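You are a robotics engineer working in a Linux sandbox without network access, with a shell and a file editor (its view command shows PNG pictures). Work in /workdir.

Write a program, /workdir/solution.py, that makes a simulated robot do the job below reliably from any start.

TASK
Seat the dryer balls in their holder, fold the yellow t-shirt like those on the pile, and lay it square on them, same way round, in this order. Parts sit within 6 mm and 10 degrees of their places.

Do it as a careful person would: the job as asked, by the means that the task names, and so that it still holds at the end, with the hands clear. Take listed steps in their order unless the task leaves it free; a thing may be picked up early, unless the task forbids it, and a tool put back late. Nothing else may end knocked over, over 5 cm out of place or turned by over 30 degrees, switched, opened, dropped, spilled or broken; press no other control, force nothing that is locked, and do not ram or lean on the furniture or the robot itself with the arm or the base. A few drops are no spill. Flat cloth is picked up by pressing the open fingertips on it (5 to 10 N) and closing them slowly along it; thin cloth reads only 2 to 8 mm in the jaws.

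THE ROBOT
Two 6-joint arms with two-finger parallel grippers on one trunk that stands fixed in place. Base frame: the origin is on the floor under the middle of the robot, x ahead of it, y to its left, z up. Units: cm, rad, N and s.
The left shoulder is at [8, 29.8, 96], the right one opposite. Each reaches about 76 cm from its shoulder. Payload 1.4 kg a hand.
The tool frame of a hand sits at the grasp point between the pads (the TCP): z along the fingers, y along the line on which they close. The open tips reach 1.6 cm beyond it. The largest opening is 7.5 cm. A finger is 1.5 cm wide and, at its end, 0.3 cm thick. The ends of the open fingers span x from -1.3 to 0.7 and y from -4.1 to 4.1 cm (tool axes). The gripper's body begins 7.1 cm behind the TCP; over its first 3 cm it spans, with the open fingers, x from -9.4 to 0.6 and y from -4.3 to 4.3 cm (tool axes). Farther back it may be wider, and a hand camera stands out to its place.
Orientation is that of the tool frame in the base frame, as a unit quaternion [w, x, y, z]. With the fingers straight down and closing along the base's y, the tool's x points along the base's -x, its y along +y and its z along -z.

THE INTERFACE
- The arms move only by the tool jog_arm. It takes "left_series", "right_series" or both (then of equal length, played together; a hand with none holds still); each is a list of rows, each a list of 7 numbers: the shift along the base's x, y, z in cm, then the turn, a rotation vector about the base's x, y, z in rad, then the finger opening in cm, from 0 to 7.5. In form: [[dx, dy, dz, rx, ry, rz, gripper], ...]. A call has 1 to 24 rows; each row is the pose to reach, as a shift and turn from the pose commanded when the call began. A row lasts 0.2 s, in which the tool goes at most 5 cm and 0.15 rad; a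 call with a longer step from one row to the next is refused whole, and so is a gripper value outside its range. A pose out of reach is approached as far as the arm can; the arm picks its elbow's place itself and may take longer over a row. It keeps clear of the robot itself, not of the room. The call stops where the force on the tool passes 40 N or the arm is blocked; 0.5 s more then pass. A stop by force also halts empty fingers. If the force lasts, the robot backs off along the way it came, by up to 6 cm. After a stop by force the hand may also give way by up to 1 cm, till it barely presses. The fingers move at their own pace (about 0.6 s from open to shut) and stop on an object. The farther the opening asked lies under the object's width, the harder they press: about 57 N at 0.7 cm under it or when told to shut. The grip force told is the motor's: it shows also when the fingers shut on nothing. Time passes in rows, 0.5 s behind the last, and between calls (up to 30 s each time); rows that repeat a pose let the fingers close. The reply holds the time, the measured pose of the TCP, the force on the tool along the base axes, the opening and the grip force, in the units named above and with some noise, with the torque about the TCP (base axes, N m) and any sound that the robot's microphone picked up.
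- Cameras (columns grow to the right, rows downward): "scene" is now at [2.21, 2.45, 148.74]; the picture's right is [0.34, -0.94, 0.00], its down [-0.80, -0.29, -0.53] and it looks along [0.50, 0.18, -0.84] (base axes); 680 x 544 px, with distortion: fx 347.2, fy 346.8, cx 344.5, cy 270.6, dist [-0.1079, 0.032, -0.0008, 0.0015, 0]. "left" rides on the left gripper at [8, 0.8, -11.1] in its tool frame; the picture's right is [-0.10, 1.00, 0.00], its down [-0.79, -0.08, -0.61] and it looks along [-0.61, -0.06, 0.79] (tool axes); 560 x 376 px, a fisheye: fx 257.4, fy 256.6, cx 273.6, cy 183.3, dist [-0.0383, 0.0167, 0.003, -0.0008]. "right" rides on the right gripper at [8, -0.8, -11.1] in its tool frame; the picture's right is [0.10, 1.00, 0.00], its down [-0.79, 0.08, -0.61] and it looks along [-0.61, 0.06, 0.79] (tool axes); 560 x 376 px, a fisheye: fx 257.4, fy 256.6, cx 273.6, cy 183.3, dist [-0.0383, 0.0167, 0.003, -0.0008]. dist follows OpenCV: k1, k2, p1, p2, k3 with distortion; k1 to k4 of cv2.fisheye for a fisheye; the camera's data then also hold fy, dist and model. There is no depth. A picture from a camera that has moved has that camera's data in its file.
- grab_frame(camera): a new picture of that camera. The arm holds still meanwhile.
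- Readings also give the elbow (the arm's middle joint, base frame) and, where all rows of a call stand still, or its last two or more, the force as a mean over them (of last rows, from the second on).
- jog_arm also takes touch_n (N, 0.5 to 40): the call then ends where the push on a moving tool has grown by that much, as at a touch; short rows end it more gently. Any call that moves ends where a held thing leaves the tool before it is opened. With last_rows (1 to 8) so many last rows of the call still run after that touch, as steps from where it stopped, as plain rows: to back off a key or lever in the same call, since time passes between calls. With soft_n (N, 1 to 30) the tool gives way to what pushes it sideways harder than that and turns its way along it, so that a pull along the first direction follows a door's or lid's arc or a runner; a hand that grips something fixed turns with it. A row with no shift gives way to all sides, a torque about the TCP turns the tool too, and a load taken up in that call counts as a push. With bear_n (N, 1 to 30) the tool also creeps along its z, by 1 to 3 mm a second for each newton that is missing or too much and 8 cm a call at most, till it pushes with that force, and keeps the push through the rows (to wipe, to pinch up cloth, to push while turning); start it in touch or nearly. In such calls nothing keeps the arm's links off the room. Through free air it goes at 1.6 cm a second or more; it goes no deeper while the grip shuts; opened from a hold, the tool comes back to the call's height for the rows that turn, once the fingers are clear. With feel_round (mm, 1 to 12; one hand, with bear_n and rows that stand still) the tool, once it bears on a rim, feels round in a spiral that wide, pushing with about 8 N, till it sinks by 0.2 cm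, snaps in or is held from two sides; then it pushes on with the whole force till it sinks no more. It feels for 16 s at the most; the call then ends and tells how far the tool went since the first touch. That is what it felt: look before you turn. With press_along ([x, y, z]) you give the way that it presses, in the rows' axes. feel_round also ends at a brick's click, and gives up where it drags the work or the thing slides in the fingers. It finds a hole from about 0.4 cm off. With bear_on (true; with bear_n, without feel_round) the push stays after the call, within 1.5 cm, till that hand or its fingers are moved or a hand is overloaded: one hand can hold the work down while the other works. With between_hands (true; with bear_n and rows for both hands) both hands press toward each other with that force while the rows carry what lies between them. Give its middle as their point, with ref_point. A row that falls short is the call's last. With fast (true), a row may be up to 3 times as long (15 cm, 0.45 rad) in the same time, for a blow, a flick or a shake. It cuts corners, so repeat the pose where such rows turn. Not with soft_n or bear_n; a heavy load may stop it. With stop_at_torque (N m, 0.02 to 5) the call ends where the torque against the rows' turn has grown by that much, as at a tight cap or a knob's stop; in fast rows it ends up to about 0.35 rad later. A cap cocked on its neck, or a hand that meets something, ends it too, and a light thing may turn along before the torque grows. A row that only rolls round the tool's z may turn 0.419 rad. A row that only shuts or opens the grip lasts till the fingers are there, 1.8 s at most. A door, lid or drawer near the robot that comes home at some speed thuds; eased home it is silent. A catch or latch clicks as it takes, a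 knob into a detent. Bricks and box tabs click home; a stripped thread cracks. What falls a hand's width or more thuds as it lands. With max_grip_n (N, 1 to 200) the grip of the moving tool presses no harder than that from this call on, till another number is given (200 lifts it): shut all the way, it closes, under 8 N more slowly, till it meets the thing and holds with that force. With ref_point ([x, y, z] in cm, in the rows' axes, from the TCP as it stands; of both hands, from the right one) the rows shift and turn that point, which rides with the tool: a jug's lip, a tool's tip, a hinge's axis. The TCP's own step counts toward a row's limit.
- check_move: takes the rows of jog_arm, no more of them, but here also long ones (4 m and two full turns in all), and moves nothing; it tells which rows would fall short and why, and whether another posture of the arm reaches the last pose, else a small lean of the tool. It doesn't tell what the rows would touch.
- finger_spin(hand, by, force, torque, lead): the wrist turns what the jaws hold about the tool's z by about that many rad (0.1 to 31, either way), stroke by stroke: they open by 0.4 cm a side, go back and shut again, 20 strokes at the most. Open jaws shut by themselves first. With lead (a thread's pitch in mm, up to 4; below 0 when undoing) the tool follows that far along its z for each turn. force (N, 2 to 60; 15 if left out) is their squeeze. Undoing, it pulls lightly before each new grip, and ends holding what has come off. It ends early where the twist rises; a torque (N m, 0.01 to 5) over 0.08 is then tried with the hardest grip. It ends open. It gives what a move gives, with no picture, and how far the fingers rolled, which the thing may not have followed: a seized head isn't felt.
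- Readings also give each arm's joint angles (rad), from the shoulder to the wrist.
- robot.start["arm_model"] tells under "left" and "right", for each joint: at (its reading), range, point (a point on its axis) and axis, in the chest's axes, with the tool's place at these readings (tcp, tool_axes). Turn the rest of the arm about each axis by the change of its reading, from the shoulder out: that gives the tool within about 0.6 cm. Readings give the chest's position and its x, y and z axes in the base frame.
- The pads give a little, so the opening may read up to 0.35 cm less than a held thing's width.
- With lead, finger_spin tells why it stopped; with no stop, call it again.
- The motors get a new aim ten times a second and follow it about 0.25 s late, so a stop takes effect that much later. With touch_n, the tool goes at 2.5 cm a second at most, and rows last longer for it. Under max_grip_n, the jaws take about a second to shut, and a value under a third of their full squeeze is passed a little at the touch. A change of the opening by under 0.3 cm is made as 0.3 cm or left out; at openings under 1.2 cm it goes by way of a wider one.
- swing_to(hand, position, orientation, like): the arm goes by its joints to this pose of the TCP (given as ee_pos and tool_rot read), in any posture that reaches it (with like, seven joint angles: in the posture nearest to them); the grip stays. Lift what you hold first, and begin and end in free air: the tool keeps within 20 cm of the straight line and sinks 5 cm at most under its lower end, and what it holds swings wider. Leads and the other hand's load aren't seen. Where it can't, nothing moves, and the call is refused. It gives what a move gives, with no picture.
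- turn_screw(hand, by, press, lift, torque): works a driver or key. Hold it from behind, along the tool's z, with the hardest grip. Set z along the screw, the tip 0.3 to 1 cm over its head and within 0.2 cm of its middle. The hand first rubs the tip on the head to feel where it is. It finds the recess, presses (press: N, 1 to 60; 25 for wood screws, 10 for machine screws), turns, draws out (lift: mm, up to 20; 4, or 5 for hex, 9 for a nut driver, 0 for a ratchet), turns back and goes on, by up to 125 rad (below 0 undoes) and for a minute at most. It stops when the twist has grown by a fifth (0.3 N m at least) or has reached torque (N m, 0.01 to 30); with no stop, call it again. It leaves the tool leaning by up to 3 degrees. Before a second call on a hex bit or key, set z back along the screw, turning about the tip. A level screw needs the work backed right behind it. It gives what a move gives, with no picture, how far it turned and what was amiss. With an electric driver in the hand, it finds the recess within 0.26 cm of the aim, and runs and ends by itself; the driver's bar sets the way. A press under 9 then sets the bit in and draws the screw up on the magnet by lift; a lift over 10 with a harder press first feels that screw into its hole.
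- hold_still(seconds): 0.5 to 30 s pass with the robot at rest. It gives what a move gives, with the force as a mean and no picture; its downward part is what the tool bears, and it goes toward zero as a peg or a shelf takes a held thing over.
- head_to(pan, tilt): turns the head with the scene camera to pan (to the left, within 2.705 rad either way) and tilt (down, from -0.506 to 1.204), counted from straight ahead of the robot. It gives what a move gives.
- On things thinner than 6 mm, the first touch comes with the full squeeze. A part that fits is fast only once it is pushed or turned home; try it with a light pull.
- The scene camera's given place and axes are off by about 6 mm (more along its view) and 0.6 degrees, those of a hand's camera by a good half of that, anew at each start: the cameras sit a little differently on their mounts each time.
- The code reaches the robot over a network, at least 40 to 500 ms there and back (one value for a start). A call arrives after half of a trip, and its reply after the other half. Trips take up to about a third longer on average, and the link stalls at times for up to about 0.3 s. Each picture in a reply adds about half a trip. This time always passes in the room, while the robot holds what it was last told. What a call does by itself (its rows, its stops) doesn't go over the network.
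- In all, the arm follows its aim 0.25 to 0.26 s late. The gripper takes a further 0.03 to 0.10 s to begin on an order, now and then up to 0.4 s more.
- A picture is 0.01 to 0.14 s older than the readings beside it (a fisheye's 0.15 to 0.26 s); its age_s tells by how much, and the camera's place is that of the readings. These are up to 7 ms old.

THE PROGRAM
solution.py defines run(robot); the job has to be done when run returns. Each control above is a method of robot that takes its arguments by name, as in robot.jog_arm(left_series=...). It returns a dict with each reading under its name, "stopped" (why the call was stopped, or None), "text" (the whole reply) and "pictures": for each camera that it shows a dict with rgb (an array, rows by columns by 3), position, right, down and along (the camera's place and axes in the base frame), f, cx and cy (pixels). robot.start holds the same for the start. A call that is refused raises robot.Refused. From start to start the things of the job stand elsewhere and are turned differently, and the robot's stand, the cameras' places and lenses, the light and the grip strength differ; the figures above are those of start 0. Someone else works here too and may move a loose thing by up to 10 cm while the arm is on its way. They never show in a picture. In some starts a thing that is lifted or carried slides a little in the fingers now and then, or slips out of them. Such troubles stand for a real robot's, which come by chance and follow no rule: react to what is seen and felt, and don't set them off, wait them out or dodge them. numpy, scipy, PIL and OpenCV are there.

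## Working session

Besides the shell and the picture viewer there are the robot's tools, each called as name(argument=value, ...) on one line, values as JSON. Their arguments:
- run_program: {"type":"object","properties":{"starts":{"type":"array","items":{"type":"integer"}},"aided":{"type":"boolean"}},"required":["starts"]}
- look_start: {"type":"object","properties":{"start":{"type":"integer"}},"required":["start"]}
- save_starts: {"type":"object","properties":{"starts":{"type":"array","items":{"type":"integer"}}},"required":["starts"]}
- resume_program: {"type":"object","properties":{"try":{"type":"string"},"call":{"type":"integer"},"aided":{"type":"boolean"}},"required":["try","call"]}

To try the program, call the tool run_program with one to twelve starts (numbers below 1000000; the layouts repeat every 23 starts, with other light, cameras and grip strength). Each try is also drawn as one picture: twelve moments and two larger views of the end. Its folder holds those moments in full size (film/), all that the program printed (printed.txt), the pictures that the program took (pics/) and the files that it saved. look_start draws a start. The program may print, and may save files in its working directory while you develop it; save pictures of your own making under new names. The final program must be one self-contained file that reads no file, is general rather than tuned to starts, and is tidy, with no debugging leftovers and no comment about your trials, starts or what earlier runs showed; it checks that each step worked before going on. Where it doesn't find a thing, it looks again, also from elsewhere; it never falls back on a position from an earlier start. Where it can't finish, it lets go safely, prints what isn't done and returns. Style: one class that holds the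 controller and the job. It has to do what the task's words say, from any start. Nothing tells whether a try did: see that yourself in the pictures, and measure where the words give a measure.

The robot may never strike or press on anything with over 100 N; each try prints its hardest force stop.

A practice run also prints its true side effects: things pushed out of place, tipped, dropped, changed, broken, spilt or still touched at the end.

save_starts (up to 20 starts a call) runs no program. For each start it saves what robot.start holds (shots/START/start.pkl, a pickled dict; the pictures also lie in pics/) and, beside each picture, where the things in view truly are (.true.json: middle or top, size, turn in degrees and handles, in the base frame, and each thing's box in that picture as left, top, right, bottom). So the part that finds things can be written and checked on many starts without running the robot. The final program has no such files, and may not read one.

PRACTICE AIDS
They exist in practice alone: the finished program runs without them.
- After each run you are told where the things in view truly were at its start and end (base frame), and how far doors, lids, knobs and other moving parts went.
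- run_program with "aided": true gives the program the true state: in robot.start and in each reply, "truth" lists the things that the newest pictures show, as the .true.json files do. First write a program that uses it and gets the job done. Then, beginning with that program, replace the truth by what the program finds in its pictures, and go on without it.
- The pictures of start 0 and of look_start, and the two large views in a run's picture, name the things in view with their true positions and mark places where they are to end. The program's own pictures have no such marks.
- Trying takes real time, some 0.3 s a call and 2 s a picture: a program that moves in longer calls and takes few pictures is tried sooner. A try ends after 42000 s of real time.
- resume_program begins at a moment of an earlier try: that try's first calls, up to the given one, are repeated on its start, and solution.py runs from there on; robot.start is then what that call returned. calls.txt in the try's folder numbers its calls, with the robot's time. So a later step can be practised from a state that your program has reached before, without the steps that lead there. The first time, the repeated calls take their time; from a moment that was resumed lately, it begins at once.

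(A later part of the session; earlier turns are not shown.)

View /tmp/a.png

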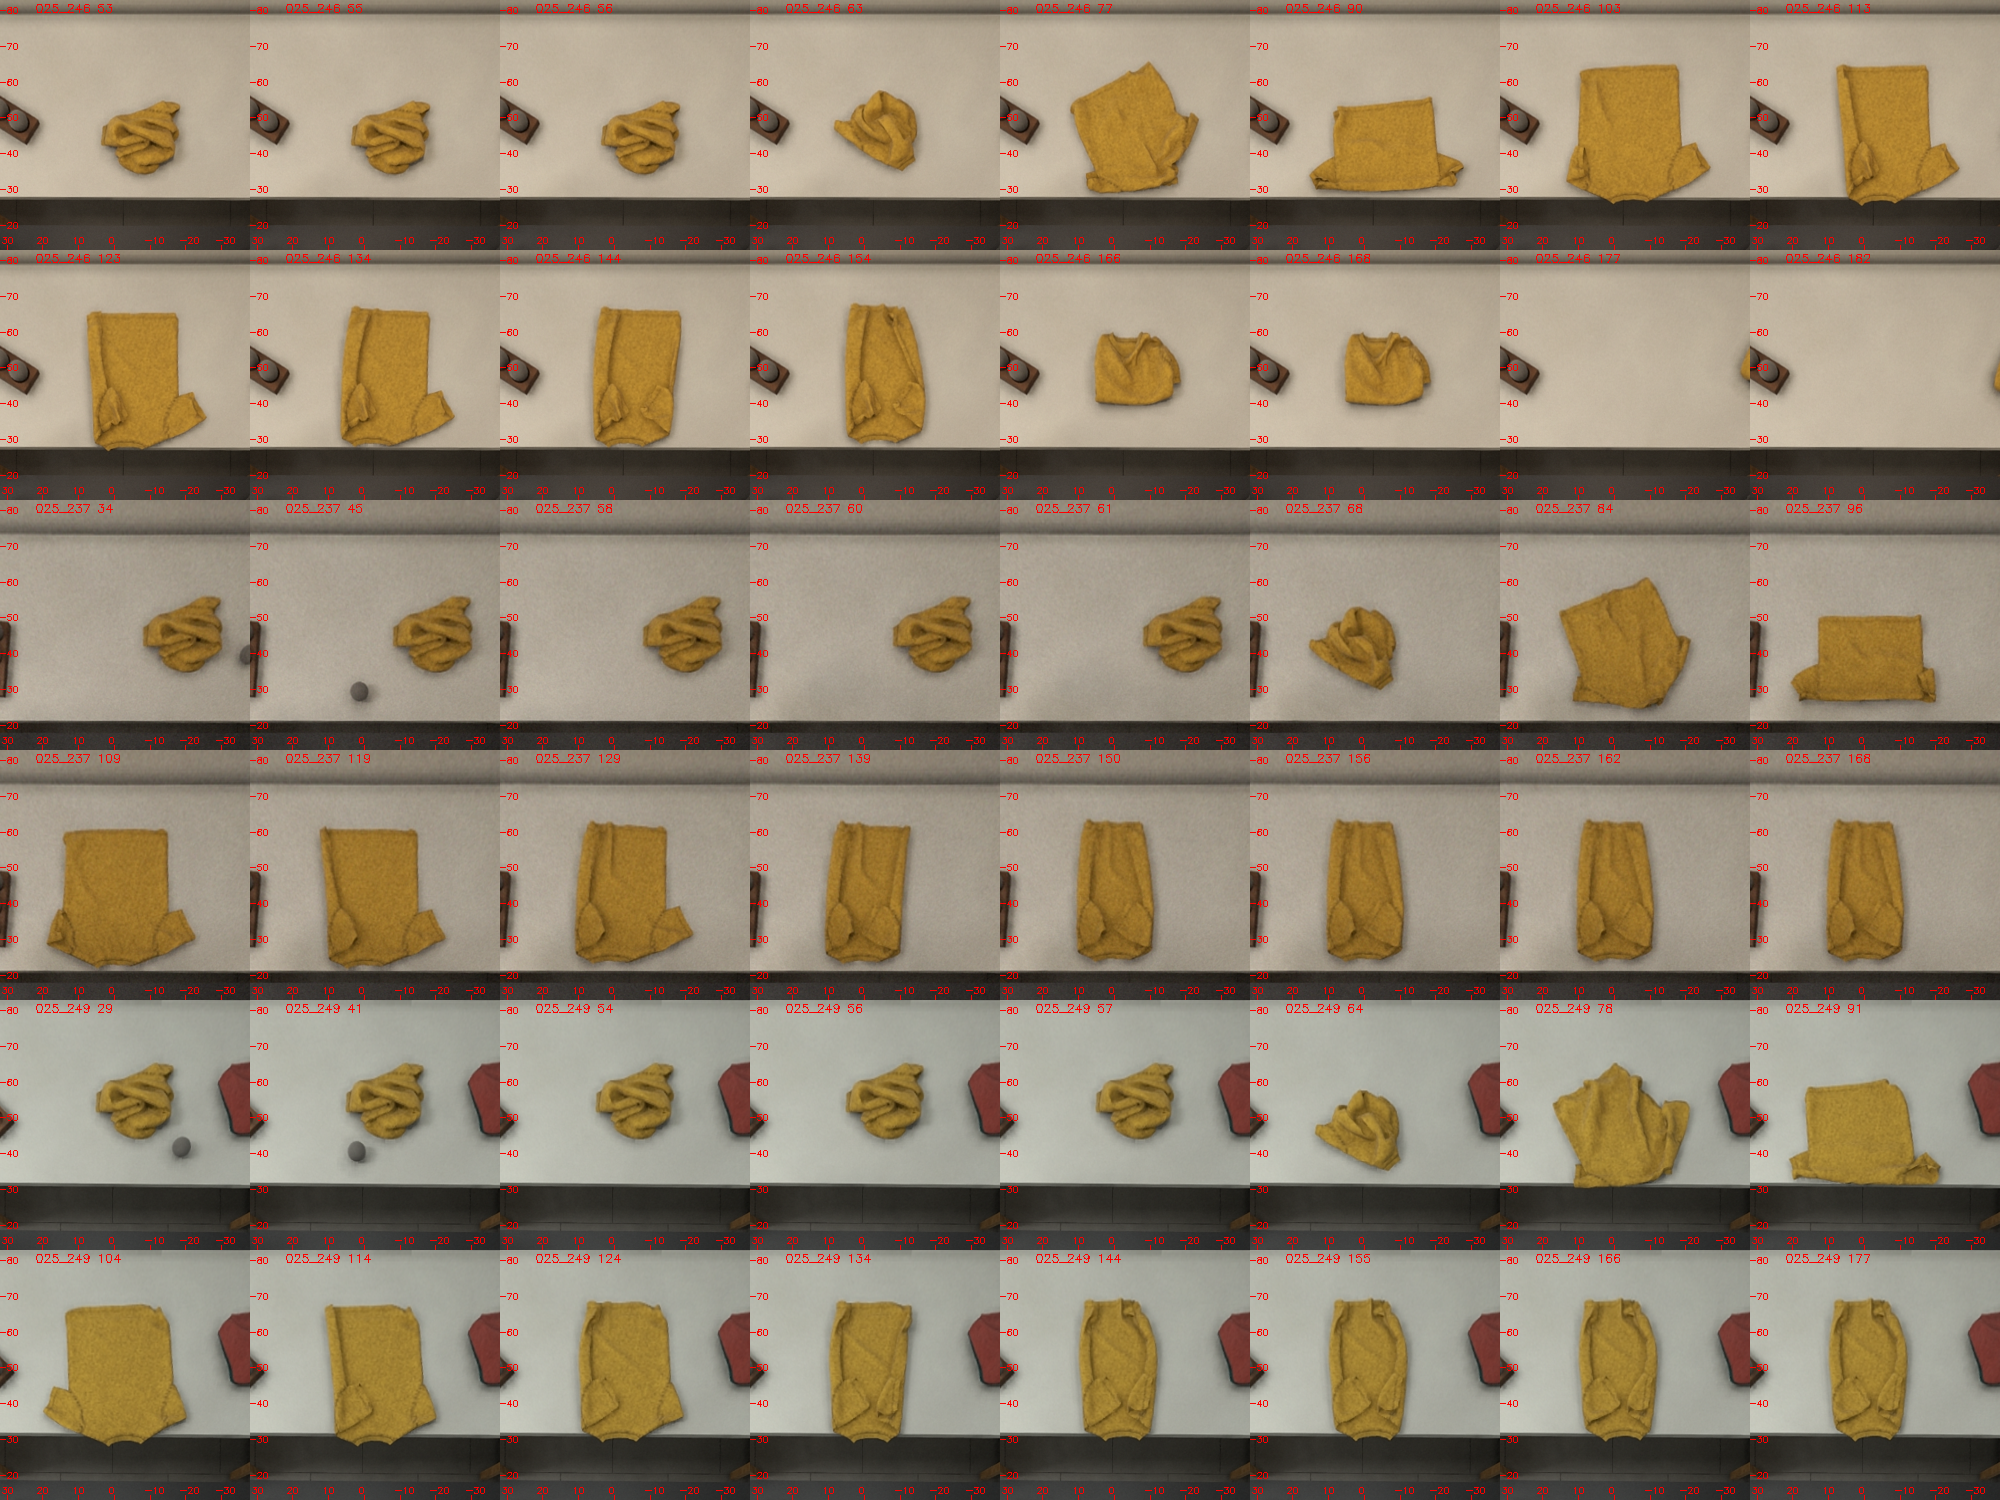

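```bash
cd /workdir && wc -l src/*.py && cat src/a_head.py src/b_move.py
```

```text
  241 src/a_head.py
  247 src/b_move.py
  287 src/c_see.py
  366 src/d_job.py
 1141 total
"""Seat the dryer balls, fold the yellow t-shirt and lay it on the pile.

Lengths are in cm and angles in degrees. Things are located with the scene camera; just before a
hand takes or sets down something, its own camera tells how far its readings are off at that place.
A hand's position is that of the middle of its fingertips.
"""
import itertools
import re
from types import SimpleNamespace
import os, time, builtins  #DBG

import cv2
import numpy as np
from scipy import ndimage
from scipy.spatial.transform import Rotation as Rot

HANDS = ('left', 'right')
SIDE = {'left': 1, 'right': -1}
UP = np.array([0., 0., 1.])
TIP = np.array([-0.3, 0., 1.6])  # middle of the fingertips, tool axes
DOWN = Rot.from_matrix(np.diag([-1., 1., -1.]))
# Outer corners of the gripper's body and of its camera, from the fingertips.
BULK = np.array([[10, 0, -11.5], [-9.1, 4.3, -8.7], [-9.1, -4.3, -8.7], [0.9, 4.3, -8.7], [0.9, -4.3, -8.7]])
JOINT_RANGES = np.array([[-2.58, 3.01], [-1.53, 2.05], [0.035, 3.05],
                         [-1.535, 1.535], [0.035, 3.10], [-2.059, 2.059]])
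HEAD_TILT = 0.95

TABLE, TABLE_DEPTH = 74.0, 52.0
BALL_RADIUS, BALL_Z, SEATED_Z = 2.42, TABLE + 2.35, TABLE + 2.9
HOLDER_HALF, HOLDER_TOP = (10.0, 3.6), TABLE + 2.1
CUPS, CUP_RADIUS = np.array([[-6.4, 0], [0, 0], [6.4, 0]]), 2.55
BALL_GRIP, BALL_TO_TIP = 4.0, np.array([0, 0, 0.9])
PILE_TOP = TABLE + 4.1
# Half the outline of a folded shirt, from the collar round to the fold.
FOLDED_OUTLINE = [(8.9, 0), (9.3, 4.4), (8.3, 6), (7.2, 8), (5.8, 8.7), (2, 8.6), (-3, 8.2),
                  (-7.8, 8.2), (-8.8, 6.8), (-9.4, 3), (-9.6, 0)]
SHIRT_WIDTH, SHIRT_LENGTH, SHIRT_AREA = 28.0, 37.5, 1095.0
DRAWBAR = 13.0  # from the hand to where a half-lifted folded shirt drags
FOLD_LINE = 8.8  # from the shirt's middle to where a side is folded
np.set_printoptions(precision=1, suppress=True, linewidth=170)  #DBG
_log = open('log.txt', 'a') if '_start' in os.getcwd() else None  #DBG
def note(*a): builtins.print(*[round(float(x), 2) if isinstance(x, (float, np.floating)) else x for x in a], file=_log, flush=True)  #DBG


def vec(*values):
    return np.array(values, float)


def at(point, z):
    return vec(point[0], point[1], z)


def level(points, z):
    """Points of the plane, raised to the height z."""
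    return np.concatenate([points, np.broadcast_to(z, points.shape[:-1])[..., None]], -1)


def norm(v):
    return np.linalg.norm(v, axis=-1)


def unit(v):
    return v / np.maximum(norm(v), 1e-9)[..., None]


def perp(u):
    return vec(-u[1], u[0])


def heading(u):
    return np.degrees(np.arctan2(u[1], u[0]))


def toward(angle):
    return vec(np.cos(np.radians(angle)), np.sin(np.radians(angle)))


def wrap(angle):
    return (angle + 180) % 360 - 180


def grid(half, step):
    """Offsets that fill a square, one a row."""
    line = np.arange(-half, half + step / 2, step)
    return np.stack(np.meshgrid(line, line), -1).reshape(-1, 2)


def placed(points, centre, yaw):
    """Points given along and across a thing, in the base frame."""
    u = toward(yaw)
    return centre + np.asarray(points, float) @ np.array([u, perp(u)])


def about_z(angle):
    return Rot.from_euler('z', angle, degrees=True)


def leaning(tilt, direction):
    """The turn that swings a hanging tool's tips out in the given direction."""
    return Rot.from_rotvec(at(-perp(toward(direction)), 0) * np.radians(tilt))


def orient(yaw, tilt=0.0):
    """Fingers down, closing across the direction yaw and tilted out along it."""
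    return leaning(tilt, yaw) * about_z(yaw) * DOWN


def tilt_of(rot):
    return np.degrees(np.arccos(np.clip(-rot.apply(UP)[2], -1, 1)))


def shoulder(hand):
    return vec(6, 30 * SIDE[hand], 96)


def azimuth(hand, point):
    return heading(point[:2] - shoulder(hand)[:2])


def distance(hand, points):
    return norm(points[..., :2] - shoulder(hand)[:2])


def posture(hand, tip, rot):
    """The arm's margin to its limits (below zero: out of reach) and points along its body."""
    upper, fore = 26.4, 25.224
    axes, side, origin = rot.as_matrix(), SIDE[hand], shoulder(hand)
    wrist = tip - axes @ (TIP + vec(4.4, 0, 16.63)) - origin
    out = unit(at(wrist, 0))
    across, z = at(perp(out), 0), axes[:, 2]
    pitch = np.arctan2(-z[2], z @ out)
    pitch += 2 * np.pi * (pitch < -2.0)
    radius, height = wrist @ out - 2 - 7.4 * np.cos(pitch), wrist[2] + 7.4 * np.sin(pitch)
    span = np.hypot(radius, height)
    if span > upper + fore - 0.05:
        return -1, None
    bend = np.arccos(np.clip((span ** 2 - upper ** 2 - fore ** 2) / (2 * upper * fore), -1, 1))
    lift = np.arctan2(radius, height) - np.arctan2(fore * np.sin(bend), upper + fore * np.cos(bend))
    zero = np.cross(across, UP * np.sin(pitch) - out * np.cos(pitch))
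    joints = vec(-side * np.arctan2(out[1], out[0]), lift, bend + 0.2402,
                 pitch - lift - bend - 0.2402 + np.pi / 2,
                 np.pi / 2 + side * np.arcsin(np.clip(z @ across, -1, 1)),
                 -side * np.arctan2(np.cross(zero, -axes[:, 0]) @ z, -zero @ axes[:, 0]))
    margin = min(np.min(joints - JOINT_RANGES[:, 0]), np.min(JOINT_RANGES[:, 1] - joints),
                 (upper + fore - span) / 25)
    elbow = origin + out * (2 + upper * np.sin(lift)) + UP * upper * np.cos(lift)
    forearm = origin + out * (2 + radius) + UP * height - elbow
    body = [elbow + forearm * k for k in (0.25, 0.5, 0.75, 1)] + [origin + wrist]
    body += [tip + axes @ k for k in ([-4, 0, -12], [5, 0, -13], [-4, 0, -17])]
    return margin, np.array(body)


def within_reach(hand, tip, rot):
    """The orientation, tilted away from the shoulder as little as reach needs; else None."""
    best, found = 0.03, None
    for tilt in range(0, 110, 3):
        tilted = leaning(tilt, azimuth(hand, tip)) * rot
        margin = posture(hand, tip, tilted)[0]
        if margin > 0.1:
            return tilted
        if margin > best + 0.004:
            best, found = margin, tilted
    return found


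def project(picture, points):
    """Pixel positions of points in the base frame."""
    rays = np.asarray(points, float) - picture['position']
    x, y, z = (rays @ picture[axis] for axis in ('right', 'down', 'along'))
    k = picture['dist']
    if picture['model'] == 'fisheye':
        radius = np.maximum(np.hypot(x, y), 1e-9)
        angle = np.arctan2(radius, z)
        scale = angle * np.polyval([k[3], k[2], k[1], k[0], 1], angle ** 2) / radius
        u, v = x * scale, y * scale
    else:
        x, y = x / np.maximum(z, 1e-3), y / np.maximum(z, 1e-3)
        r2 = x * x + y * y
        scale = np.polyval([k[4], k[1], k[0], 1], r2)
        u = x * scale + 2 * k[2] * x * y + k[3] * (r2 + 2 * x * x)
        v = y * scale + k[2] * (r2 + 2 * y * y) + 2 * k[3] * x * y
    return np.stack([u * picture['f'] + picture['cx'], v * picture['fy'] + picture['cy']], -1)


def sample(picture, layer, points):
    """What a layer of the picture holds where the points appear; NaN outside the picture."""
    pixels = project(picture, points)
    flat = pixels.reshape(-1, 2).astype(np.float32)
    padded = np.resize(flat, (len(flat) // 1000 + 1, 1000, 2))
    values = cv2.remap(picture[layer], padded, None, cv2.INTER_LINEAR, borderValue=(np.nan,) * 4)
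    depth = picture[layer].shape[2:]
    return values.reshape(-1, *depth)[:len(flat)].reshape(*pixels.shape[:-1], *depth)


def develop(picture, hidden=None):
    """Adds colour layers, taken relative to the table's grey so that the light drops out."""
    log = np.log(cv2.GaussianBlur(picture['rgb'].astype(np.float32), (0, 0), 0.6) + 6)
    colour = np.dstack([log[..., 0] - log[..., 1], log[..., 1] - log[..., 2], log[..., 1]])
    grey = (abs(colour[..., 0] - 0.05) < 0.2) & (abs(colour[..., 1] - 0.1) < 0.25)
    if grey.any():
        grey &= colour[..., 2] >= np.percentile(colour[..., 2][grey], 60)
        colour -= np.median(colour[grey], 0)
    red, yellow, _ = np.moveaxis(colour, -1, 0)
    layers = {
        'colour': colour,
        'yellow': (yellow > 0.4) & (red < 0.65 * yellow) & (red > -0.1),
        'wood': np.clip((red - 0.06) / 0.16, 0, 1) * (yellow < 1.5 * red) * (yellow > 0.35 * red),
        'red': np.clip((red - 0.15) / 0.4, 0, 1) * (yellow < 0.4 * red)}
    for name, layer in layers.items():
        layers[name] = layer.astype(np.float32)
        if hidden is not None:
            layers[name][hidden] = np.nan
    return {**picture, **layers}


def from_above(picture, layer, low, high, z, step):
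    """A layer redrawn as seen from above on the level z, and the place of each of its cells."""
    xy = np.stack(np.meshgrid(np.arange(low[0], high[0], step), np.arange(low[1], high[1], step),
                              indexing='ij'), -1)
    return sample(picture, layer, level(xy, z)), xy


def towing_path(start, first, goal, last, allowed):
    """Points and headings for a hand that tows a thing, turning it from heading first to last.

    The thing's tail follows a curve, as wide as the points that are allowed to the hand permit.
    """
    t = np.linspace(0, 1, 400)[:, None]
    begin, end = start - DRAWBAR * toward(first), goal - DRAWBAR * toward(last)
    for bend in np.array([0.4, 0.32, 0.24, 0.17, 0.1, 0.05]) * norm(end - begin):
        tail = ((1 - t) ** 3 * begin + 3 * t * (1 - t) ** 2 * (begin + 0.2 * norm(end - begin) * toward(first))
                + 3 * t * t * (1 - t) * (end - bend * toward(last)) + t ** 3 * end)
        ahead = unit(np.gradient(tail, axis=0))
        points = tail + DRAWBAR * ahead
        if allowed(points).all():
            break
    gone = np.r_[0, np.cumsum(norm(np.diff(points, axis=0)))]
    picks = np.searchsorted(gone, np.linspace(0, gone[-1] - 1e-6, 11))
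    note('  tow bend', bend, 'ok', allowed(points).all(), 'len', gone[-1], 'max x', points[:, 0].max(), 'r', distance('right', points).max())  #DBG
    return points[picks], heading(ahead[picks].T), gone[picks]


class LaundryJob:
    """The robot's controller and the job it does."""

    def __init__(self, robot):
        self.robot, self.now = robot, robot.start
        self.aim = {hand: (self.tip(hand), self.rot(hand), min(self.opening(hand), 7.5)) for hand in HANDS}
        self.sag = {hand: np.zeros(3) for hand in HANDS}  # reading less command
        self.shift = {}  # for each hand: reading less place in the scene picture
        self.obstacles = np.empty((0, 3))
        self.scene = self.edge = self.holder = self.pile = self.shirt = self.lane = self.hem = None
        self.t0 = time.time()  #DBG

    # ------------------------------------------------------------------ moving

    def rot(self, hand):
        return Rot.from_quat(np.roll(self.now[hand + '_tool_rot'], -1))

    def tip(self, hand):
        return self.now[hand + '_ee_pos'] + self.rot(hand).apply(TIP)

    def opening(self, hand):
        return self.now[hand + '_opening']

    def shift_of(self, hand):
        """The hand's known offset from the scene picture, or else the other hand's."""
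        return self.shift.get(hand, next(iter(self.shift.values()), np.zeros(2)))

    def learn_shift(self, hand, seen):
        self.shift[hand] = 0.4 * self.shift.get(hand, seen) + 0.6 * seen

    def series(self, poses):
        """The rows of jog_arm for each hand's poses."""
        rows = {}
        for hand, path in poses.items():
            origin = self.aim[hand][0] - self.aim[hand][1].apply(TIP)
            rows[hand + '_series'] = [
                np.r_[tip - rot.apply(TIP) - origin, (rot * self.aim[hand][1].inv()).as_rotvec(), grip].tolist()
                for tip, rot, grip in path]
        return rows

    def steps(self, paths, speed):
        """The way points, cut into steps that fit a row and keep the hands in time."""
        poses = {hand: [self.aim[hand]] for hand in paths}
        for stage in zip(*paths.values()):
            legs, count = {}, 1
            for hand, (tip, rot, grip, *pace) in zip(paths, stage):
                start = poses[hand][-1]
                way = np.zeros(3) if tip is None else tip - self.sag[hand] - start[0]
                turn = np.zeros(3) if rot is None else (rot * start[1].inv()).as_rotvec()
                legs[hand] = start, way, turn, start[2] if grip is None else grip
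                count = max(count, int(np.ceil(max(norm(way) / min(speed, *pace, 4.7), norm(turn) / 0.14))))
            for hand, (start, way, turn, grip) in legs.items():
                poses[hand] += [(start[0] + way * k, Rot.from_rotvec(turn * k) * start[1], grip)
                                for k in np.arange(1, count + 1) / count]
        return {hand: path[1:] for hand, path in poses.items()}

    def move(self, paths, speed=4.7, free=True):
        """Takes the hands through their way points (tip, rot, opening[, speed]); None keeps a value.

        free tells that the hands end in the air. Returns False if they ran into something.
        """
        poses = self.steps(paths, speed)
        while any(poses.values()):
            part = {hand: path[:24] for hand, path in poses.items()}
            self.now = self.robot.jog_arm(**self.series(part))
            done, stopped = len(part[next(iter(part))]), self.now['stopped']
            if stopped:
                done = 1 + np.argmin(sum(norm([pose[0] for pose in path] - self.tip(hand))
                                         for hand, path in part.items()))
            self.aim.update({hand: path[done - 1] for hand, path in part.items()})
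            poses = {hand: path[done:] for hand, path in poses.items()}
            if stopped or any('reach' in key for key in self.now):
                note('  STOPPED', self.now['t'], stopped, [(k, v) for k, v in self.now.items() if 'reach' in k], [self.tip(h) for h in paths])  #DBG
                for hand in paths:
                    self.aim[hand] = (self.tip(hand) - self.sag[hand], self.rot(hand), self.aim[hand][2])
                if stopped and 'left the' not in stopped:
                    return False
                poses = self.steps({hand: [(tip + self.sag[hand], rot, grip) for tip, rot, grip in path]
                                    for hand, path in poses.items()}, 4.7)
        for hand in paths if free else ():
            tip, rot, grip = self.aim[hand]
            self.sag[hand] = self.tip(hand) - tip
            if (self.rot(hand) * rot.inv()).magnitude() > 0.1:
                note('  ROT OFF', hand, (self.rot(hand) * rot.inv()).magnitude())  #DBG
                self.aim[hand] = (tip, self.rot(hand), grip)
        return True

    @staticmethod
    def pose(hand, tip, rot, opening=None, *speed):
        """A way point whose orientation is tilted further where reach needs it."""
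        tilted = within_reach(hand, tip, rot) if posture(hand, tip, rot)[0] < 0.03 else None
        return (tip, rot if tilted is None else tilted, opening, *speed)

    def travel(self, hand, tip, rot, opening=None, start=None):
        """Two way points to a pose in the air, such that the wrist does not turn through its stop."""
        ends = [start or self.aim[hand], (tip, rot)]
        middle = (ends[0][0] + tip) / 2
        middle[2] = max(middle[2], min(max(ends[0][0][2], tip[2]), 90))
        turns = [(about_z(-azimuth(hand, end[0])) * end[1] * DOWN.inv()).as_rotvec() for end in ends]
        halfway = about_z(azimuth(hand, middle)) * Rot.from_rotvec(np.mean(turns, 0)) * DOWN
        return [self.pose(hand, middle, halfway), self.pose(hand, tip, rot, opening)]

    def park(self, *hands, wide=False):
        """Lifts the hands and takes them out of the scene camera's way."""
        paths = {}
        for hand in hands:
            rest = vec(12, 48 * SIDE[hand], 100) if wide else vec(19, 42 * SIDE[hand], 100)
            if norm(self.tip(hand) - rest) > 3:
                lifted = self.pose(hand, at(self.tip(hand), max(self.tip(hand)[2], 86)), self.aim[hand][1])
                paths[hand] = [lifted] + self.travel(hand, rest, orient(azimuth(hand, rest), 9), start=lifted)
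        if paths:
            self.move(paths)

    def headroom(self, tip, rot):
        """How far the gripper's body and camera stay above the table and what stands on it."""
        corners = tip + rot.apply(BULK)
        near = norm(corners[:, None, :2] - self.obstacles[:, :2]) < 3
        return np.min(corners[:, 2] - np.max(near * self.obstacles[:, 2], axis=1, initial=TABLE))

    def clear_pose(self, hand, tip, rot, *speed):
        """A way point that is in reach, raised where the gripper's bulk needs it."""
        rise = max(0, 1.2 - self.headroom(*self.pose(hand, tip, rot)[:2]))
        return self.pose(hand, tip + rise * UP, rot, None, *speed)

    def stances(self, hand, tips, yaw, turns, span, lean):
        """Ways to hold a hand along the tips, each as cost, orientations and points on the arm.

        tips[1] is where it takes hold; turns tells how the held thing has turned at each tip.
        """
        found = []
        for swing, tilt in itertools.product(range(-span, span + 1, 15), (0, 10, 20, 28, 36, 43)):
            first = orient(yaw + swing, tilt)
            margin = posture(hand, tips[1], first)[0]
            if margin < 0.04:
                continue
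            rots = [first if k == 1 else within_reach(hand, tip, turn * first)
                    for k, (tip, turn) in enumerate(zip(tips, turns))]
            if all(rot is not None for rot in rots):
                cost = abs(swing) + 0.7 * abs(tilt - lean) + 300 * max(0, 0.1 - margin)
                cost += 40 * max(0, 1.2 - min(map(self.headroom, tips, rots)))
                found.append((cost, rots, np.array([posture(hand, *pose)[1] for pose in zip(tips, rots)])))
        return found

    def choose_stance(self, tips, yaws, turns, span, lean=0):
        """The best orientations along each hand's tips that are in reach and keep the arms apart."""
        ranked = []
        for choice in itertools.product(*(self.stances(h, tips[h], yaws[h], turns, span, lean) for h in tips)):
            gap = norm(choice[0][2][:, :, None] - choice[1][2][:, None]).min() if len(choice) == 2 else 99
            ranked.append((sum(stance[0] for stance in choice) + 15 * max(0, 17 - gap), gap, choice))
        narrowest = 0
        for cost, gap, choice in sorted(ranked, key=lambda entry: entry[0]):
            if gap < narrowest:
                continue
            rots = {hand: stance[1] for hand, stance in zip(tips, choice)}
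            rows = self.series({h: [(*pose, 4) for pose in zip(tips[h], rots[h])] for h in tips})
            if 'short' not in self.robot.check_move(**rows)['text']:
                note('  stance', [(round(heading(-r[1].apply([1, 0, 0]))), round(tilt_of(r[1])), round(tilt_of(r[-2]))) for r in rots.values()], 'gap', gap, 'cost', cost)  #DBG
                return rots
            note('   refused, gap', gap, 'cost', cost)  #DBG
            narrowest = gap + 0.7 if len(choice) == 2 else 0
        note('  NO STANCE', tips)  #DBG
        return None

    # ------------------------------------------------------------------ handling cloth

    def touch_down(self, targets):
        """Lowers the hands to their targets, and further, until each lags behind: it touches."""
        targets = dict(targets)
        self.move({hand: [(target + 1.4 * UP, None, None, 1.5), (target, None, None, 0.7)]
                   for hand, target in targets.items()}, free=False)
        for _ in range(4):
            hovering = [hand for hand in targets if self.tip(hand)[2] - targets[hand][2] < 0.5]
            if not hovering:
                break
            targets.update({hand: targets[hand] - 0.8 * UP for hand in hovering})
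            self.move({hand: [(targets[hand], None, None, 0.7)] for hand in hovering}, free=False)
        return targets

    def pinch(self, spots, tips, rots, width, exact):
        """Presses the open fingertips on the cloth at the spots and closes them along it.

        Returns by how much each hand had to be moved from its planned tip to get there.
        """
        tilts = {hand: tilt_of(rots[hand][1]) for hand in spots}
        self.move({hand: self.travel(hand, tips[hand][0], rots[hand][0], width)
                   + [(tips[hand][1] + (3 + 0.03 * tilts[hand]) * UP, rots[hand][1], width, 3.5)]
                   for hand in spots})
        targets = self.touch_down({hand: tips[hand][1] + (0.03 * tilts[hand] - 0.6) * UP for hand in spots})
        paths, offsets = {}, {}
        for hand, spot in spots.items():
            seen = self.seen_shift(hand) if exact else None
            if seen is not None and tilts[hand] < 15:
                self.learn_shift(hand, seen)
            goal = tips[hand][1][:2] if seen is None else spot[:2] + seen
            offsets[hand] = at(goal - tips[hand][1][:2], 0)
            touch = at(targets[hand][:2] + goal - self.tip(hand)[:2], self.tip(hand)[2])
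            note('  touch', hand, self.tip(hand), 'target', targets[hand], 'goal', goal, self.now[hand + '_contact_force'])  #DBG
            pressed = touch - (0.8 + 0.015 * tilts[hand]) * UP
            paths[hand] = [(at(targets[hand], touch[2] + 1.2), None, None), (touch + 1.2 * UP, None, None, 1),
                           (touch + 0.4 * UP, None, None), (pressed + 0.3 * UP, None, None, 0.7)]
            closing = [gap for gap in width - 0.8 * np.arange(1, 4) if gap > 1.2] + [0, 0, 0]
            paths[hand] += [(pressed - 0.2 * (k % 2) * UP, None, gap) for k, gap in enumerate(closing)]
        self.move(paths, free=False)
        for hand in spots: note('  closed', hand, self.now['t'], self.tip(hand), self.now[hand + '_contact_force'], self.opening(hand))  #DBG
        return offsets

    def carry(self, routes, yaws, turns=None, width=3.5, speed=4.0, span=30, lean=0, exact=True,
              away=None, watch=None):
        """Pinches the cloth at the start of each hand's route, takes it along and lets go at the end.

        away is the way each hand leaves. watch may correct the last point from the one before it.
        Returns whether the cloth was held all the way.
        """
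        tips = {hand: np.array([route[0] + 8 * UP, *route, route[-1] + 7 * UP]) + at(self.shift_of(hand), 0)
                for hand, route in routes.items()}
        turns = turns or [Rot.identity()] * len(routes[next(iter(routes))])
        rots = self.choose_stance(tips, yaws, [turns[0], *turns, turns[-1]], span, lean)
        if rots is None:
            return False
        offsets = self.pinch({hand: route[0] for hand, route in routes.items()}, tips, rots, width, exact)
        held = min(map(self.opening, routes)) > 0.08
        ends = {hand: (self.tip(hand), rots[hand][1], rots[hand][0]) for hand in routes}
        if held:
            self.slips = 0  #DBG
            paths = {hand: [self.clear_pose(hand, tip + offsets[hand], rot)
                            for tip, rot in zip(tips[hand][2:-1], rots[hand][2:-1])] for hand in routes}
            correction = np.zeros(3)
            if watch:
                held = self.move({hand: path[:-1] for hand, path in paths.items()}, speed, free=False)
                correction = watch() if held and min(map(self.opening, routes)) > 0.08 else correction
                paths = {hand: path[-1:] for hand, path in paths.items()}
            for hand, path in paths.items():
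                path[-1] = self.clear_pose(hand, path[-1][0] + correction, path[-1][1], 0.7 * speed)
            held = held and self.move(paths, speed, free=False) and min(map(self.opening, routes)) > 0.08
            note('  carried', held, self.now['t'], [(self.tip(h), self.opening(h), self.now[h + '_contact_force']) for h in routes])  #DBG
            ends = {hand: (self.aim[hand][0] + self.sag[hand], None, rots[hand][-1]) for hand in routes}
        paths = {}
        for hand, (tip, _, rot) in ends.items():
            aside = at(away[hand], 0) if away else 0
            paths[hand] = [(tip + 0.2 * k * UP, None, 3.5) for k in (1, 2, 3)]
            paths[hand] += [self.pose(hand, tip + rise * UP + aside, rot, None, pace)
                            for rise, pace in ((2.5, 2), (7, 3.5))]
        self.move(paths)
        self.park(*routes)
        return held
```

```bash
cd /workdir && cat src/c_see.py
```

```text
    # ------------------------------------------------------------------ seeing

    def look(self):
        """A new picture from the scene camera."""
        reply = self.robot.grab_frame(camera='scene')
        self.scene = develop(reply['pictures']['scene'])
        self.things = reply.get('truth') or []  #DBG

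    def look_from(self, hand):
        """A new picture from a hand's camera, with the gripper and the lens's rim blanked out."""
        picture = self.robot.grab_frame(camera=hand)['pictures'][hand]
        rot, half = self.rot(hand), self.opening(hand) / 2
        tcp = self.tip(hand) - rot.apply(TIP)
        hidden = cv2.dilate((picture['rgb'].max(2) < 8).astype(np.uint8), np.ones((9, 9)))
        hidden[250:] = 1
        for side in (1, -1):
            finger = [(x, side * (half + y), 2.0) for x in (-1, 0.6) for y in (-0.45, 0.7)]
            finger += [(x, side * (half + y), -5) for x in (-3, 0.8) for y in (-0.4, 3.4)]
            corners = project(picture, tcp + rot.apply(finger)).astype(np.int32)
            cv2.fillConvexPoly(hidden, cv2.convexHull(corners), 1)
        return develop(picture, hidden > 0)

    def search(self, finder, what):
        """What finder makes of the scene; where it finds nothing, the head turns and looks again."""
        found = finder()
        for pan in (0.0, -0.45, 0.45):
            if found is not None:
                break
            self.park(*HANDS, wide=pan != 0)
            self.now = self.robot.head_to(pan=pan, tilt=HEAD_TILT)
            self.look()
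            found = finder()
            self.now = self.robot.head_to(pan=0.0, tilt=HEAD_TILT)
        if found is None:
            raise RuntimeError(f'I cannot find {what}')
        return found

    def find_table(self):
        """The x of the table's front edge."""
        colour, xy = from_above(self.scene, 'colour', (12, -25), (55, 25), TABLE, 0.2)
        light = np.median(np.nan_to_num(colour[..., 2], nan=-2), axis=1)
        rise = (light[6:] - light[:-6]) * (light[6:] > -0.3)
        return xy[rise.argmax() + 3, 0, 0] if rise.max() > 0.3 else None

    def patches(self, layer, z, gap):
        """The patches of one colour on the table, each as its points, the largest first."""
        values, xy = from_above(self.scene, layer, (self.edge - 1, -95),
                                (self.edge + TABLE_DEPTH, 85), z, 0.25)
        mask = ndimage.binary_opening(values > 0.5)
        labels, count = ndimage.label(ndimage.binary_dilation(mask, iterations=gap))
        return sorted((xy[mask & (labels == k + 1)] for k in range(count)), key=len, reverse=True)

    @staticmethod
    def fit_pose(score, centre, yaw, span, turn):
        """The centre and yaw near the given ones that score best, found from coarse to fine."""
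        for half, step, swing in ((span, 0.4, turn), (0.4, 0.1, turn / 5)):
            centres = centre + grid(half, step)
            yaws = yaw + np.linspace(-swing, swing, 9)
            scores = np.array([score(centres, y) for y in yaws])
            i, j = np.unravel_index(scores.argmax(), scores.shape)
            centre, yaw = centres[j], yaws[i]
        return SimpleNamespace(centre=centre, yaw=yaw, score=scores.max())

    @staticmethod
    def contrast(picture, layer, centres, yaw, points, normals, z, width=0.3):
        """For each centre, how much more of the layer lies inside each edge point than outside."""
        sides = []
        for offset in (-width, width):
            xy = centres[:, None] + placed(points + offset * normals, 0, yaw)
            sides.append(sample(picture, layer, level(xy, z)))
        return sides[0] - sides[1]

    def fit_holder(self, picture, centre, yaw, span, turn):
        """The holder's pose, by its outline and the rims of its empty cups."""
        long, wide = HOLDER_HALF
        edge = [((a, s * wide), (0, s)) for s in (1, -1) for a in np.linspace(-9.3, 9.3, 14)]
        edge += [((s * long, b), (s, 0)) for s in (1, -1) for b in np.linspace(-3, 3, 8)]
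        points, normals = np.array(edge, float).transpose(1, 0, 2)
        sight = picture['position'][:2] - placed(points, centre, yaw)
        z = np.where((placed(normals, 0, yaw) * sight).sum(1) > 0, TABLE, HOLDER_TOP)
        spokes = np.array([toward(a) for a in range(0, 360, 24)] * 3)
        rims = spokes * CUP_RADIUS + np.repeat(CUPS, 15, axis=0)

        def score(centres, angle):
            outline = self.contrast(picture, 'wood', centres, angle, points, normals, z)
            cups = self.contrast(picture, 'colour', centres, angle, rims, spokes, HOLDER_TOP)
            shade = np.clip(-cups[..., 2], -0.1, 0.4) * (abs(cups[..., 0]) < 0.12)
            return (np.nansum(outline, 1) + np.nansum(shade, 1)) / len(points)

        return self.fit_pose(score, centre, yaw, span, turn)

    def find_holder(self):
        fits = []
        for points in self.patches('wood', HOLDER_TOP, 5):
            if 40 < len(points) / 16 < 260:
                axis = np.linalg.eigh(np.cov(points.T))[1][:, 1]
                fits.append(self.fit_holder(self.scene, points.mean(0), heading(axis), 3.2, 10))
        best = max(fits, key=lambda fit: fit.score, default=None)
        if best is None or best.score < 0.3:
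            return None
        best.cups = placed(CUPS, best.centre, best.yaw)
        wood = sample(self.scene, 'wood', level(best.cups[:, None] + grid(1, 0.5), SEATED_Z))
        best.empty = [k for k in range(len(CUPS)) if wood[k].mean() > 0.5]
        return best

    def holder_in_view(self, picture):
        """The holder as the left hand's camera sees it, or None if it is not where it stood."""
        centre = self.holder.centre + self.shift_of('left')
        best = max((self.fit_holder(picture, start, self.holder.yaw, 3.2, 8)
                    for start in placed(CUPS, centre, self.holder.yaw)), key=lambda fit: fit.score)
        note('  holder seen', best.centre - centre, best.yaw - self.holder.yaw, best.score)  #DBG
        return best if best.score > 0.2 and norm(best.centre - centre) < 3.2 else None

    def find_pile(self):
        """The pose of the pile's top shirt; its yaw points to the collar."""
        patches = self.patches('red', PILE_TOP - 1.1, 3)
        if not patches or len(patches[0]) / 16 < 200:
            return None
        corners = np.array(FOLDED_OUTLINE + [(a, -b) for a, b in FOLDED_OUTLINE[-2::-1]], float)
        points, normals = [], []
        for a, b in zip(corners, corners[1:]):
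            count = int(np.ceil(norm(b - a)))
            points += [a + (b - a) * (k + 0.5) / count for k in range(count)]
            normals += [-perp(unit(b - a))] * count
        points, normals = np.array(points), np.array(normals)
        spokes = np.array([toward(a) for a in range(120, 241, 15)])

        def score(centres, angle):
            outline = self.contrast(self.scene, 'red', centres, angle, points, normals, PILE_TOP - 1.1, 0.4)
            neck = self.contrast(self.scene, 'colour', centres, angle, vec(8, 0) + 4.2 * spokes, spokes,
                                 PILE_TOP - 1.1, 0.7)
            shade = np.clip(-neck[..., 0] - neck[..., 2], -0.12, 0.12)
            return np.nansum(outline, 1) / len(points) + 1.5 * np.nansum(shade, 1) / len(spokes)

        best = max((self.fit_pose(score, patches[0].mean(0), yaw, 1.6, 15) for yaw in range(0, 360, 30)),
                   key=lambda fit: fit.score)
        best.yaw = wrap(best.yaw)
        return best if best.score > 0.5 else None

    @staticmethod
    def roundness(picture, centres, band=0.14, full=0.3):
        """For each centre, how well a grey ball there explains the picture (0 to 1)."""
        sight = unit(centres - picture['position'])
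        first = unit(np.cross(sight, [0, 1, 0]))
        angles = np.linspace(0, 2 * np.pi, 20, endpoint=False)[:, None]
        ring = first[:, None] * np.cos(angles) + np.cross(sight, first)[:, None] * np.sin(angles)
        core, inner, outer = (sample(picture, 'colour', centres[:, None] + ring * k * BALL_RADIUS)
                              for k in (0.55, 1 - band, 1 + band))
        step = np.minimum(norm(outer - inner) / full, 1) - 0.3 * np.minimum(norm(inner - core) / 0.6, 1)
        grey = (norm(inner[..., :2]) < 0.17) & (core[..., 2] > -1.6) & (inner[..., 2] < 0)
        return np.where(np.isnan(step), 0.25, step * grey).mean(1)

    def find_loose_balls(self):
        """The middles of the balls that lie on the table, at most one for each empty cup."""
        colour, xy = from_above(self.scene, 'colour', (self.edge, -85),
                                (self.edge + TABLE_DEPTH, 85), BALL_Z, 0.4)
        shade = colour[..., 2]
        spots = xy[(norm(colour[..., :2]) < 0.15) & (shade < -0.15) & (shade > -1.2)]
        spots = spots[norm(spots[:, None] - self.holder.cups).min(1) > 3]
        scores = self.roundness(self.scene, level(spots, BALL_Z))
        balls = []
        self.ball_scores = []  #DBG
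        while len(balls) < len(self.holder.empty) and scores.max(initial=0) > (0.76 if balls else 0.55):
            near = level(spots[scores.argmax()] + grid(0.4, 0.1), BALL_Z)
            fine = self.roundness(self.scene, near)
            weight = np.maximum(fine - fine.max() + 0.05, 0)
            balls.append(weight @ near / weight.sum())
            self.ball_scores.append(round(float(scores.max()), 2))  #DBG
            scores[norm(spots - balls[-1][:2]) < 4] = 0
        self.ball_rest = scores.max(initial=0)  #DBG
        return balls or None

    def ball_in_view(self, picture, place):
        """The middle of a ball near the place, by its direction and apparent size; or None."""
        spots = place + level(grid(3.6, 0.3), 0)
        scores = self.roundness(picture, spots)
        if scores.max() < 0.5:
            note('  no ball', scores.max())  #DBG
            return None
        rays = spots[scores.argmax()] + level(grid(0.6, 0.1), 0) - picture['position']
        centres = (picture['position'] + rays * np.linspace(0.9, 1.1, 17)[:, None, None]).reshape(-1, 3)
        best = centres[self.roundness(picture, centres, 0.04, 0.6).argmax()]
        note('  ball seen', spots[scores.argmax()] - place, scores.max(), 'fine', best - place)  #DBG
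        return best

    def find_shirt(self, z=TABLE + 0.4):
        """The yellow shirt as it appears on the level z: points, outline, area and depth map."""
        step, low = 0.2, vec(self.edge - 8, -90)
        values, xy = from_above(self.scene, 'yellow', low, (self.edge + TABLE_DEPTH + 4, 60), z, step)
        mask = cv2.morphologyEx((values > 0.5).astype(np.uint8), cv2.MORPH_OPEN, np.ones((3, 3)))
        contours = cv2.findContours(mask, cv2.RETR_EXTERNAL, cv2.CHAIN_APPROX_NONE)[0]
        contour = max(contours, key=cv2.contourArea, default=None)
        if contour is None or cv2.contourArea(contour) * step ** 2 < 100:
            return None
        mask = cv2.drawContours(mask * 0, [contour], -1, 1, -1) > 0
        depth = (ndimage.distance_transform_edt(mask) - ndimage.distance_transform_edt(~mask)) * step
        return SimpleNamespace(points=xy[mask], outline=low + contour[:, 0, ::-1] * step, z=z, low=low,
                               step=step, xy=xy, depth=depth, area=mask.sum() * step ** 2)

    def look_at_shirt(self, z=TABLE + 0.4):
        self.look()
        self.shirt = self.search(lambda: self.find_shirt(z), 'the yellow t-shirt')
        note('LOOK', self.now['t'], round(time.time() - self.t0), 'area', round(self.shirt.area), [(t['centre'], t['own_corners'], t['neck']) for t in self.things if 'yellow' in t['name']])  #DBG

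    def depth_in_shirt(self, points):
        """How far inside the shirt's outline the points lie (below zero: outside)."""
        cells = np.moveaxis((points - self.shirt.low) / self.shirt.step, -1, 0)
        return ndimage.map_coordinates(self.shirt.depth, cells, order=1, mode='nearest')

    def seen_shift(self, hand):
        """How far from its place in the scene picture a touching hand's camera sees the shirt's edge."""
        picture, tip, guess = self.look_from(hand), self.tip(hand), self.shift_of(hand)
        yellow, xy = from_above(picture, 'yellow', tip[:2] - 6.5, tip[:2] + 6.5, tip[2], 0.1)
        lit = sample(picture, 'colour', level(xy, tip[2]))[..., 2] > -1.3
        cloth = ndimage.binary_opening(yellow > 0.5)
        bare = ndimage.binary_opening((yellow < 0.5) & lit, iterations=2)
        edge = xy[cloth & ndimage.binary_dilation(bare, iterations=2) & (norm(xy - tip[:2]) < 6.5)]
        if len(edge) < 40:
            note('  shift', hand, 'no edge')  #DBG
            return None
        offsets = grid(3, 0.1)
        misfit = abs(self.depth_in_shirt(edge[::len(edge) // 60 + 1] - guess - offsets[:, None]) - 0.2)
        cost = np.minimum(misfit, 0.8).mean(1) + 0.025 * (offsets ** 2).sum(1)
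        note('  shift', hand, guess, '+', offsets[cost.argmin()], 'n', len(edge), 'cost', cost.min())  #DBG
        return guess + offsets[cost.argmin()] if cost.min() < 0.45 else None

    def shirt_edge(self, frame):
        """Points round the shirt's outline in the frame, and the outward normal at each."""
        outline = ndimage.gaussian_filter1d(self.in_frame(frame, self.shirt.outline), 3, axis=0, mode='wrap')
        along = unit(np.roll(outline, -3, 0) - np.roll(outline, 3, 0))
        normals = along[:, ::-1] * (1, -1)
        return outline[::5], normals[::5] * np.sign((normals * outline).sum())

    def inside(self, point, depth):
        """The nearest point that lies that deep inside the shirt's outline."""
        deep = self.shirt.xy[self.shirt.depth > min(depth, self.shirt.depth.max() / 2)]
        return deep[norm(deep - point).argmin()]

    @staticmethod
    def outermost(points, direction, band=0.4):
        """The middle of those points that reach farthest in the direction."""
        extent = points @ unit(direction)
        return points[extent > extent.max() - band].mean(0)

    def heap_ends(self):
        """The heap's two protruding ends: a pointed one (sleeve) and a blunt one (collar)."""
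        centre = self.shirt.points.mean(0)
        rays = self.shirt.outline - centre
        angles = np.round(heading(rays.T)).astype(int) % 360
        radius = np.zeros(360)
        np.maximum.at(radius, angles, norm(rays))
        radius = ndimage.maximum_filter1d(radius, 3, mode='wrap')
        pointed, blunt = (ndimage.gaussian_filter1d(radius, s, mode='wrap') for s in (3, 7))
        blunt -= 0.5 * ndimage.gaussian_filter1d(radius, 25, mode='wrap')
        collar, gap = max(itertools.product(range(360), range(110, 150)),
                          key=lambda c: blunt[c[0]] + pointed[c[0] - c[1]])
        return [centre + toward(a) * radius[a] for a in (collar - gap, collar)]

    def shirt_frame(self, yaw=180.0):
        """Axes of the shirt: a runs from the middle of the hem to the collar, b across it."""
        points, best = self.shirt.points, None
        for angle in yaw + np.arange(-30, 31.0):
            a, b = points @ toward(angle), points @ perp(toward(angle))
            hem = np.percentile(a, 0.5) - 0.15
            body = b[a < hem + 16]
            low, high = np.percentile(body, [0.7, 99.3]) + vec(-0.15, 0.15)
            fill = len(body) * self.shirt.step ** 2 / (16 * (high - low))
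            if best is None or fill > best.fill:
                best = SimpleNamespace(origin=placed((hem, (low + high) / 2), 0, angle), yaw=angle,
                                       width=high - low, length=a.max() - 0.2 - hem, fill=fill)
        note('  frame', best.origin, best.yaw, 'W', best.width, 'L', best.length, 'fill', best.fill)  #DBG
        return best

    @staticmethod
    def in_frame(frame, points):
        return placed(points - frame.origin, 0, -frame.yaw)

    def packet_frame(self, yaw):
        """The smallest rectangle round the folded shirt, its yaw near the given one."""
        outline = self.shirt.outline
        yaw = min(yaw + np.arange(-35, 36.0), key=lambda y: np.ptp(placed(outline, 0, -y), axis=0).prod())
        local = placed(outline, 0, -yaw)
        length, width = np.ptp(local, axis=0)
        centre = placed((local.min(0) + local.max(0)) / 2, 0, yaw)
        note('  packet', centre, yaw, 'L', length, 'W', width, 'fill', self.shirt.area / length / width)  #DBG
        return SimpleNamespace(origin=centre, yaw=yaw, length=length, width=width)
```

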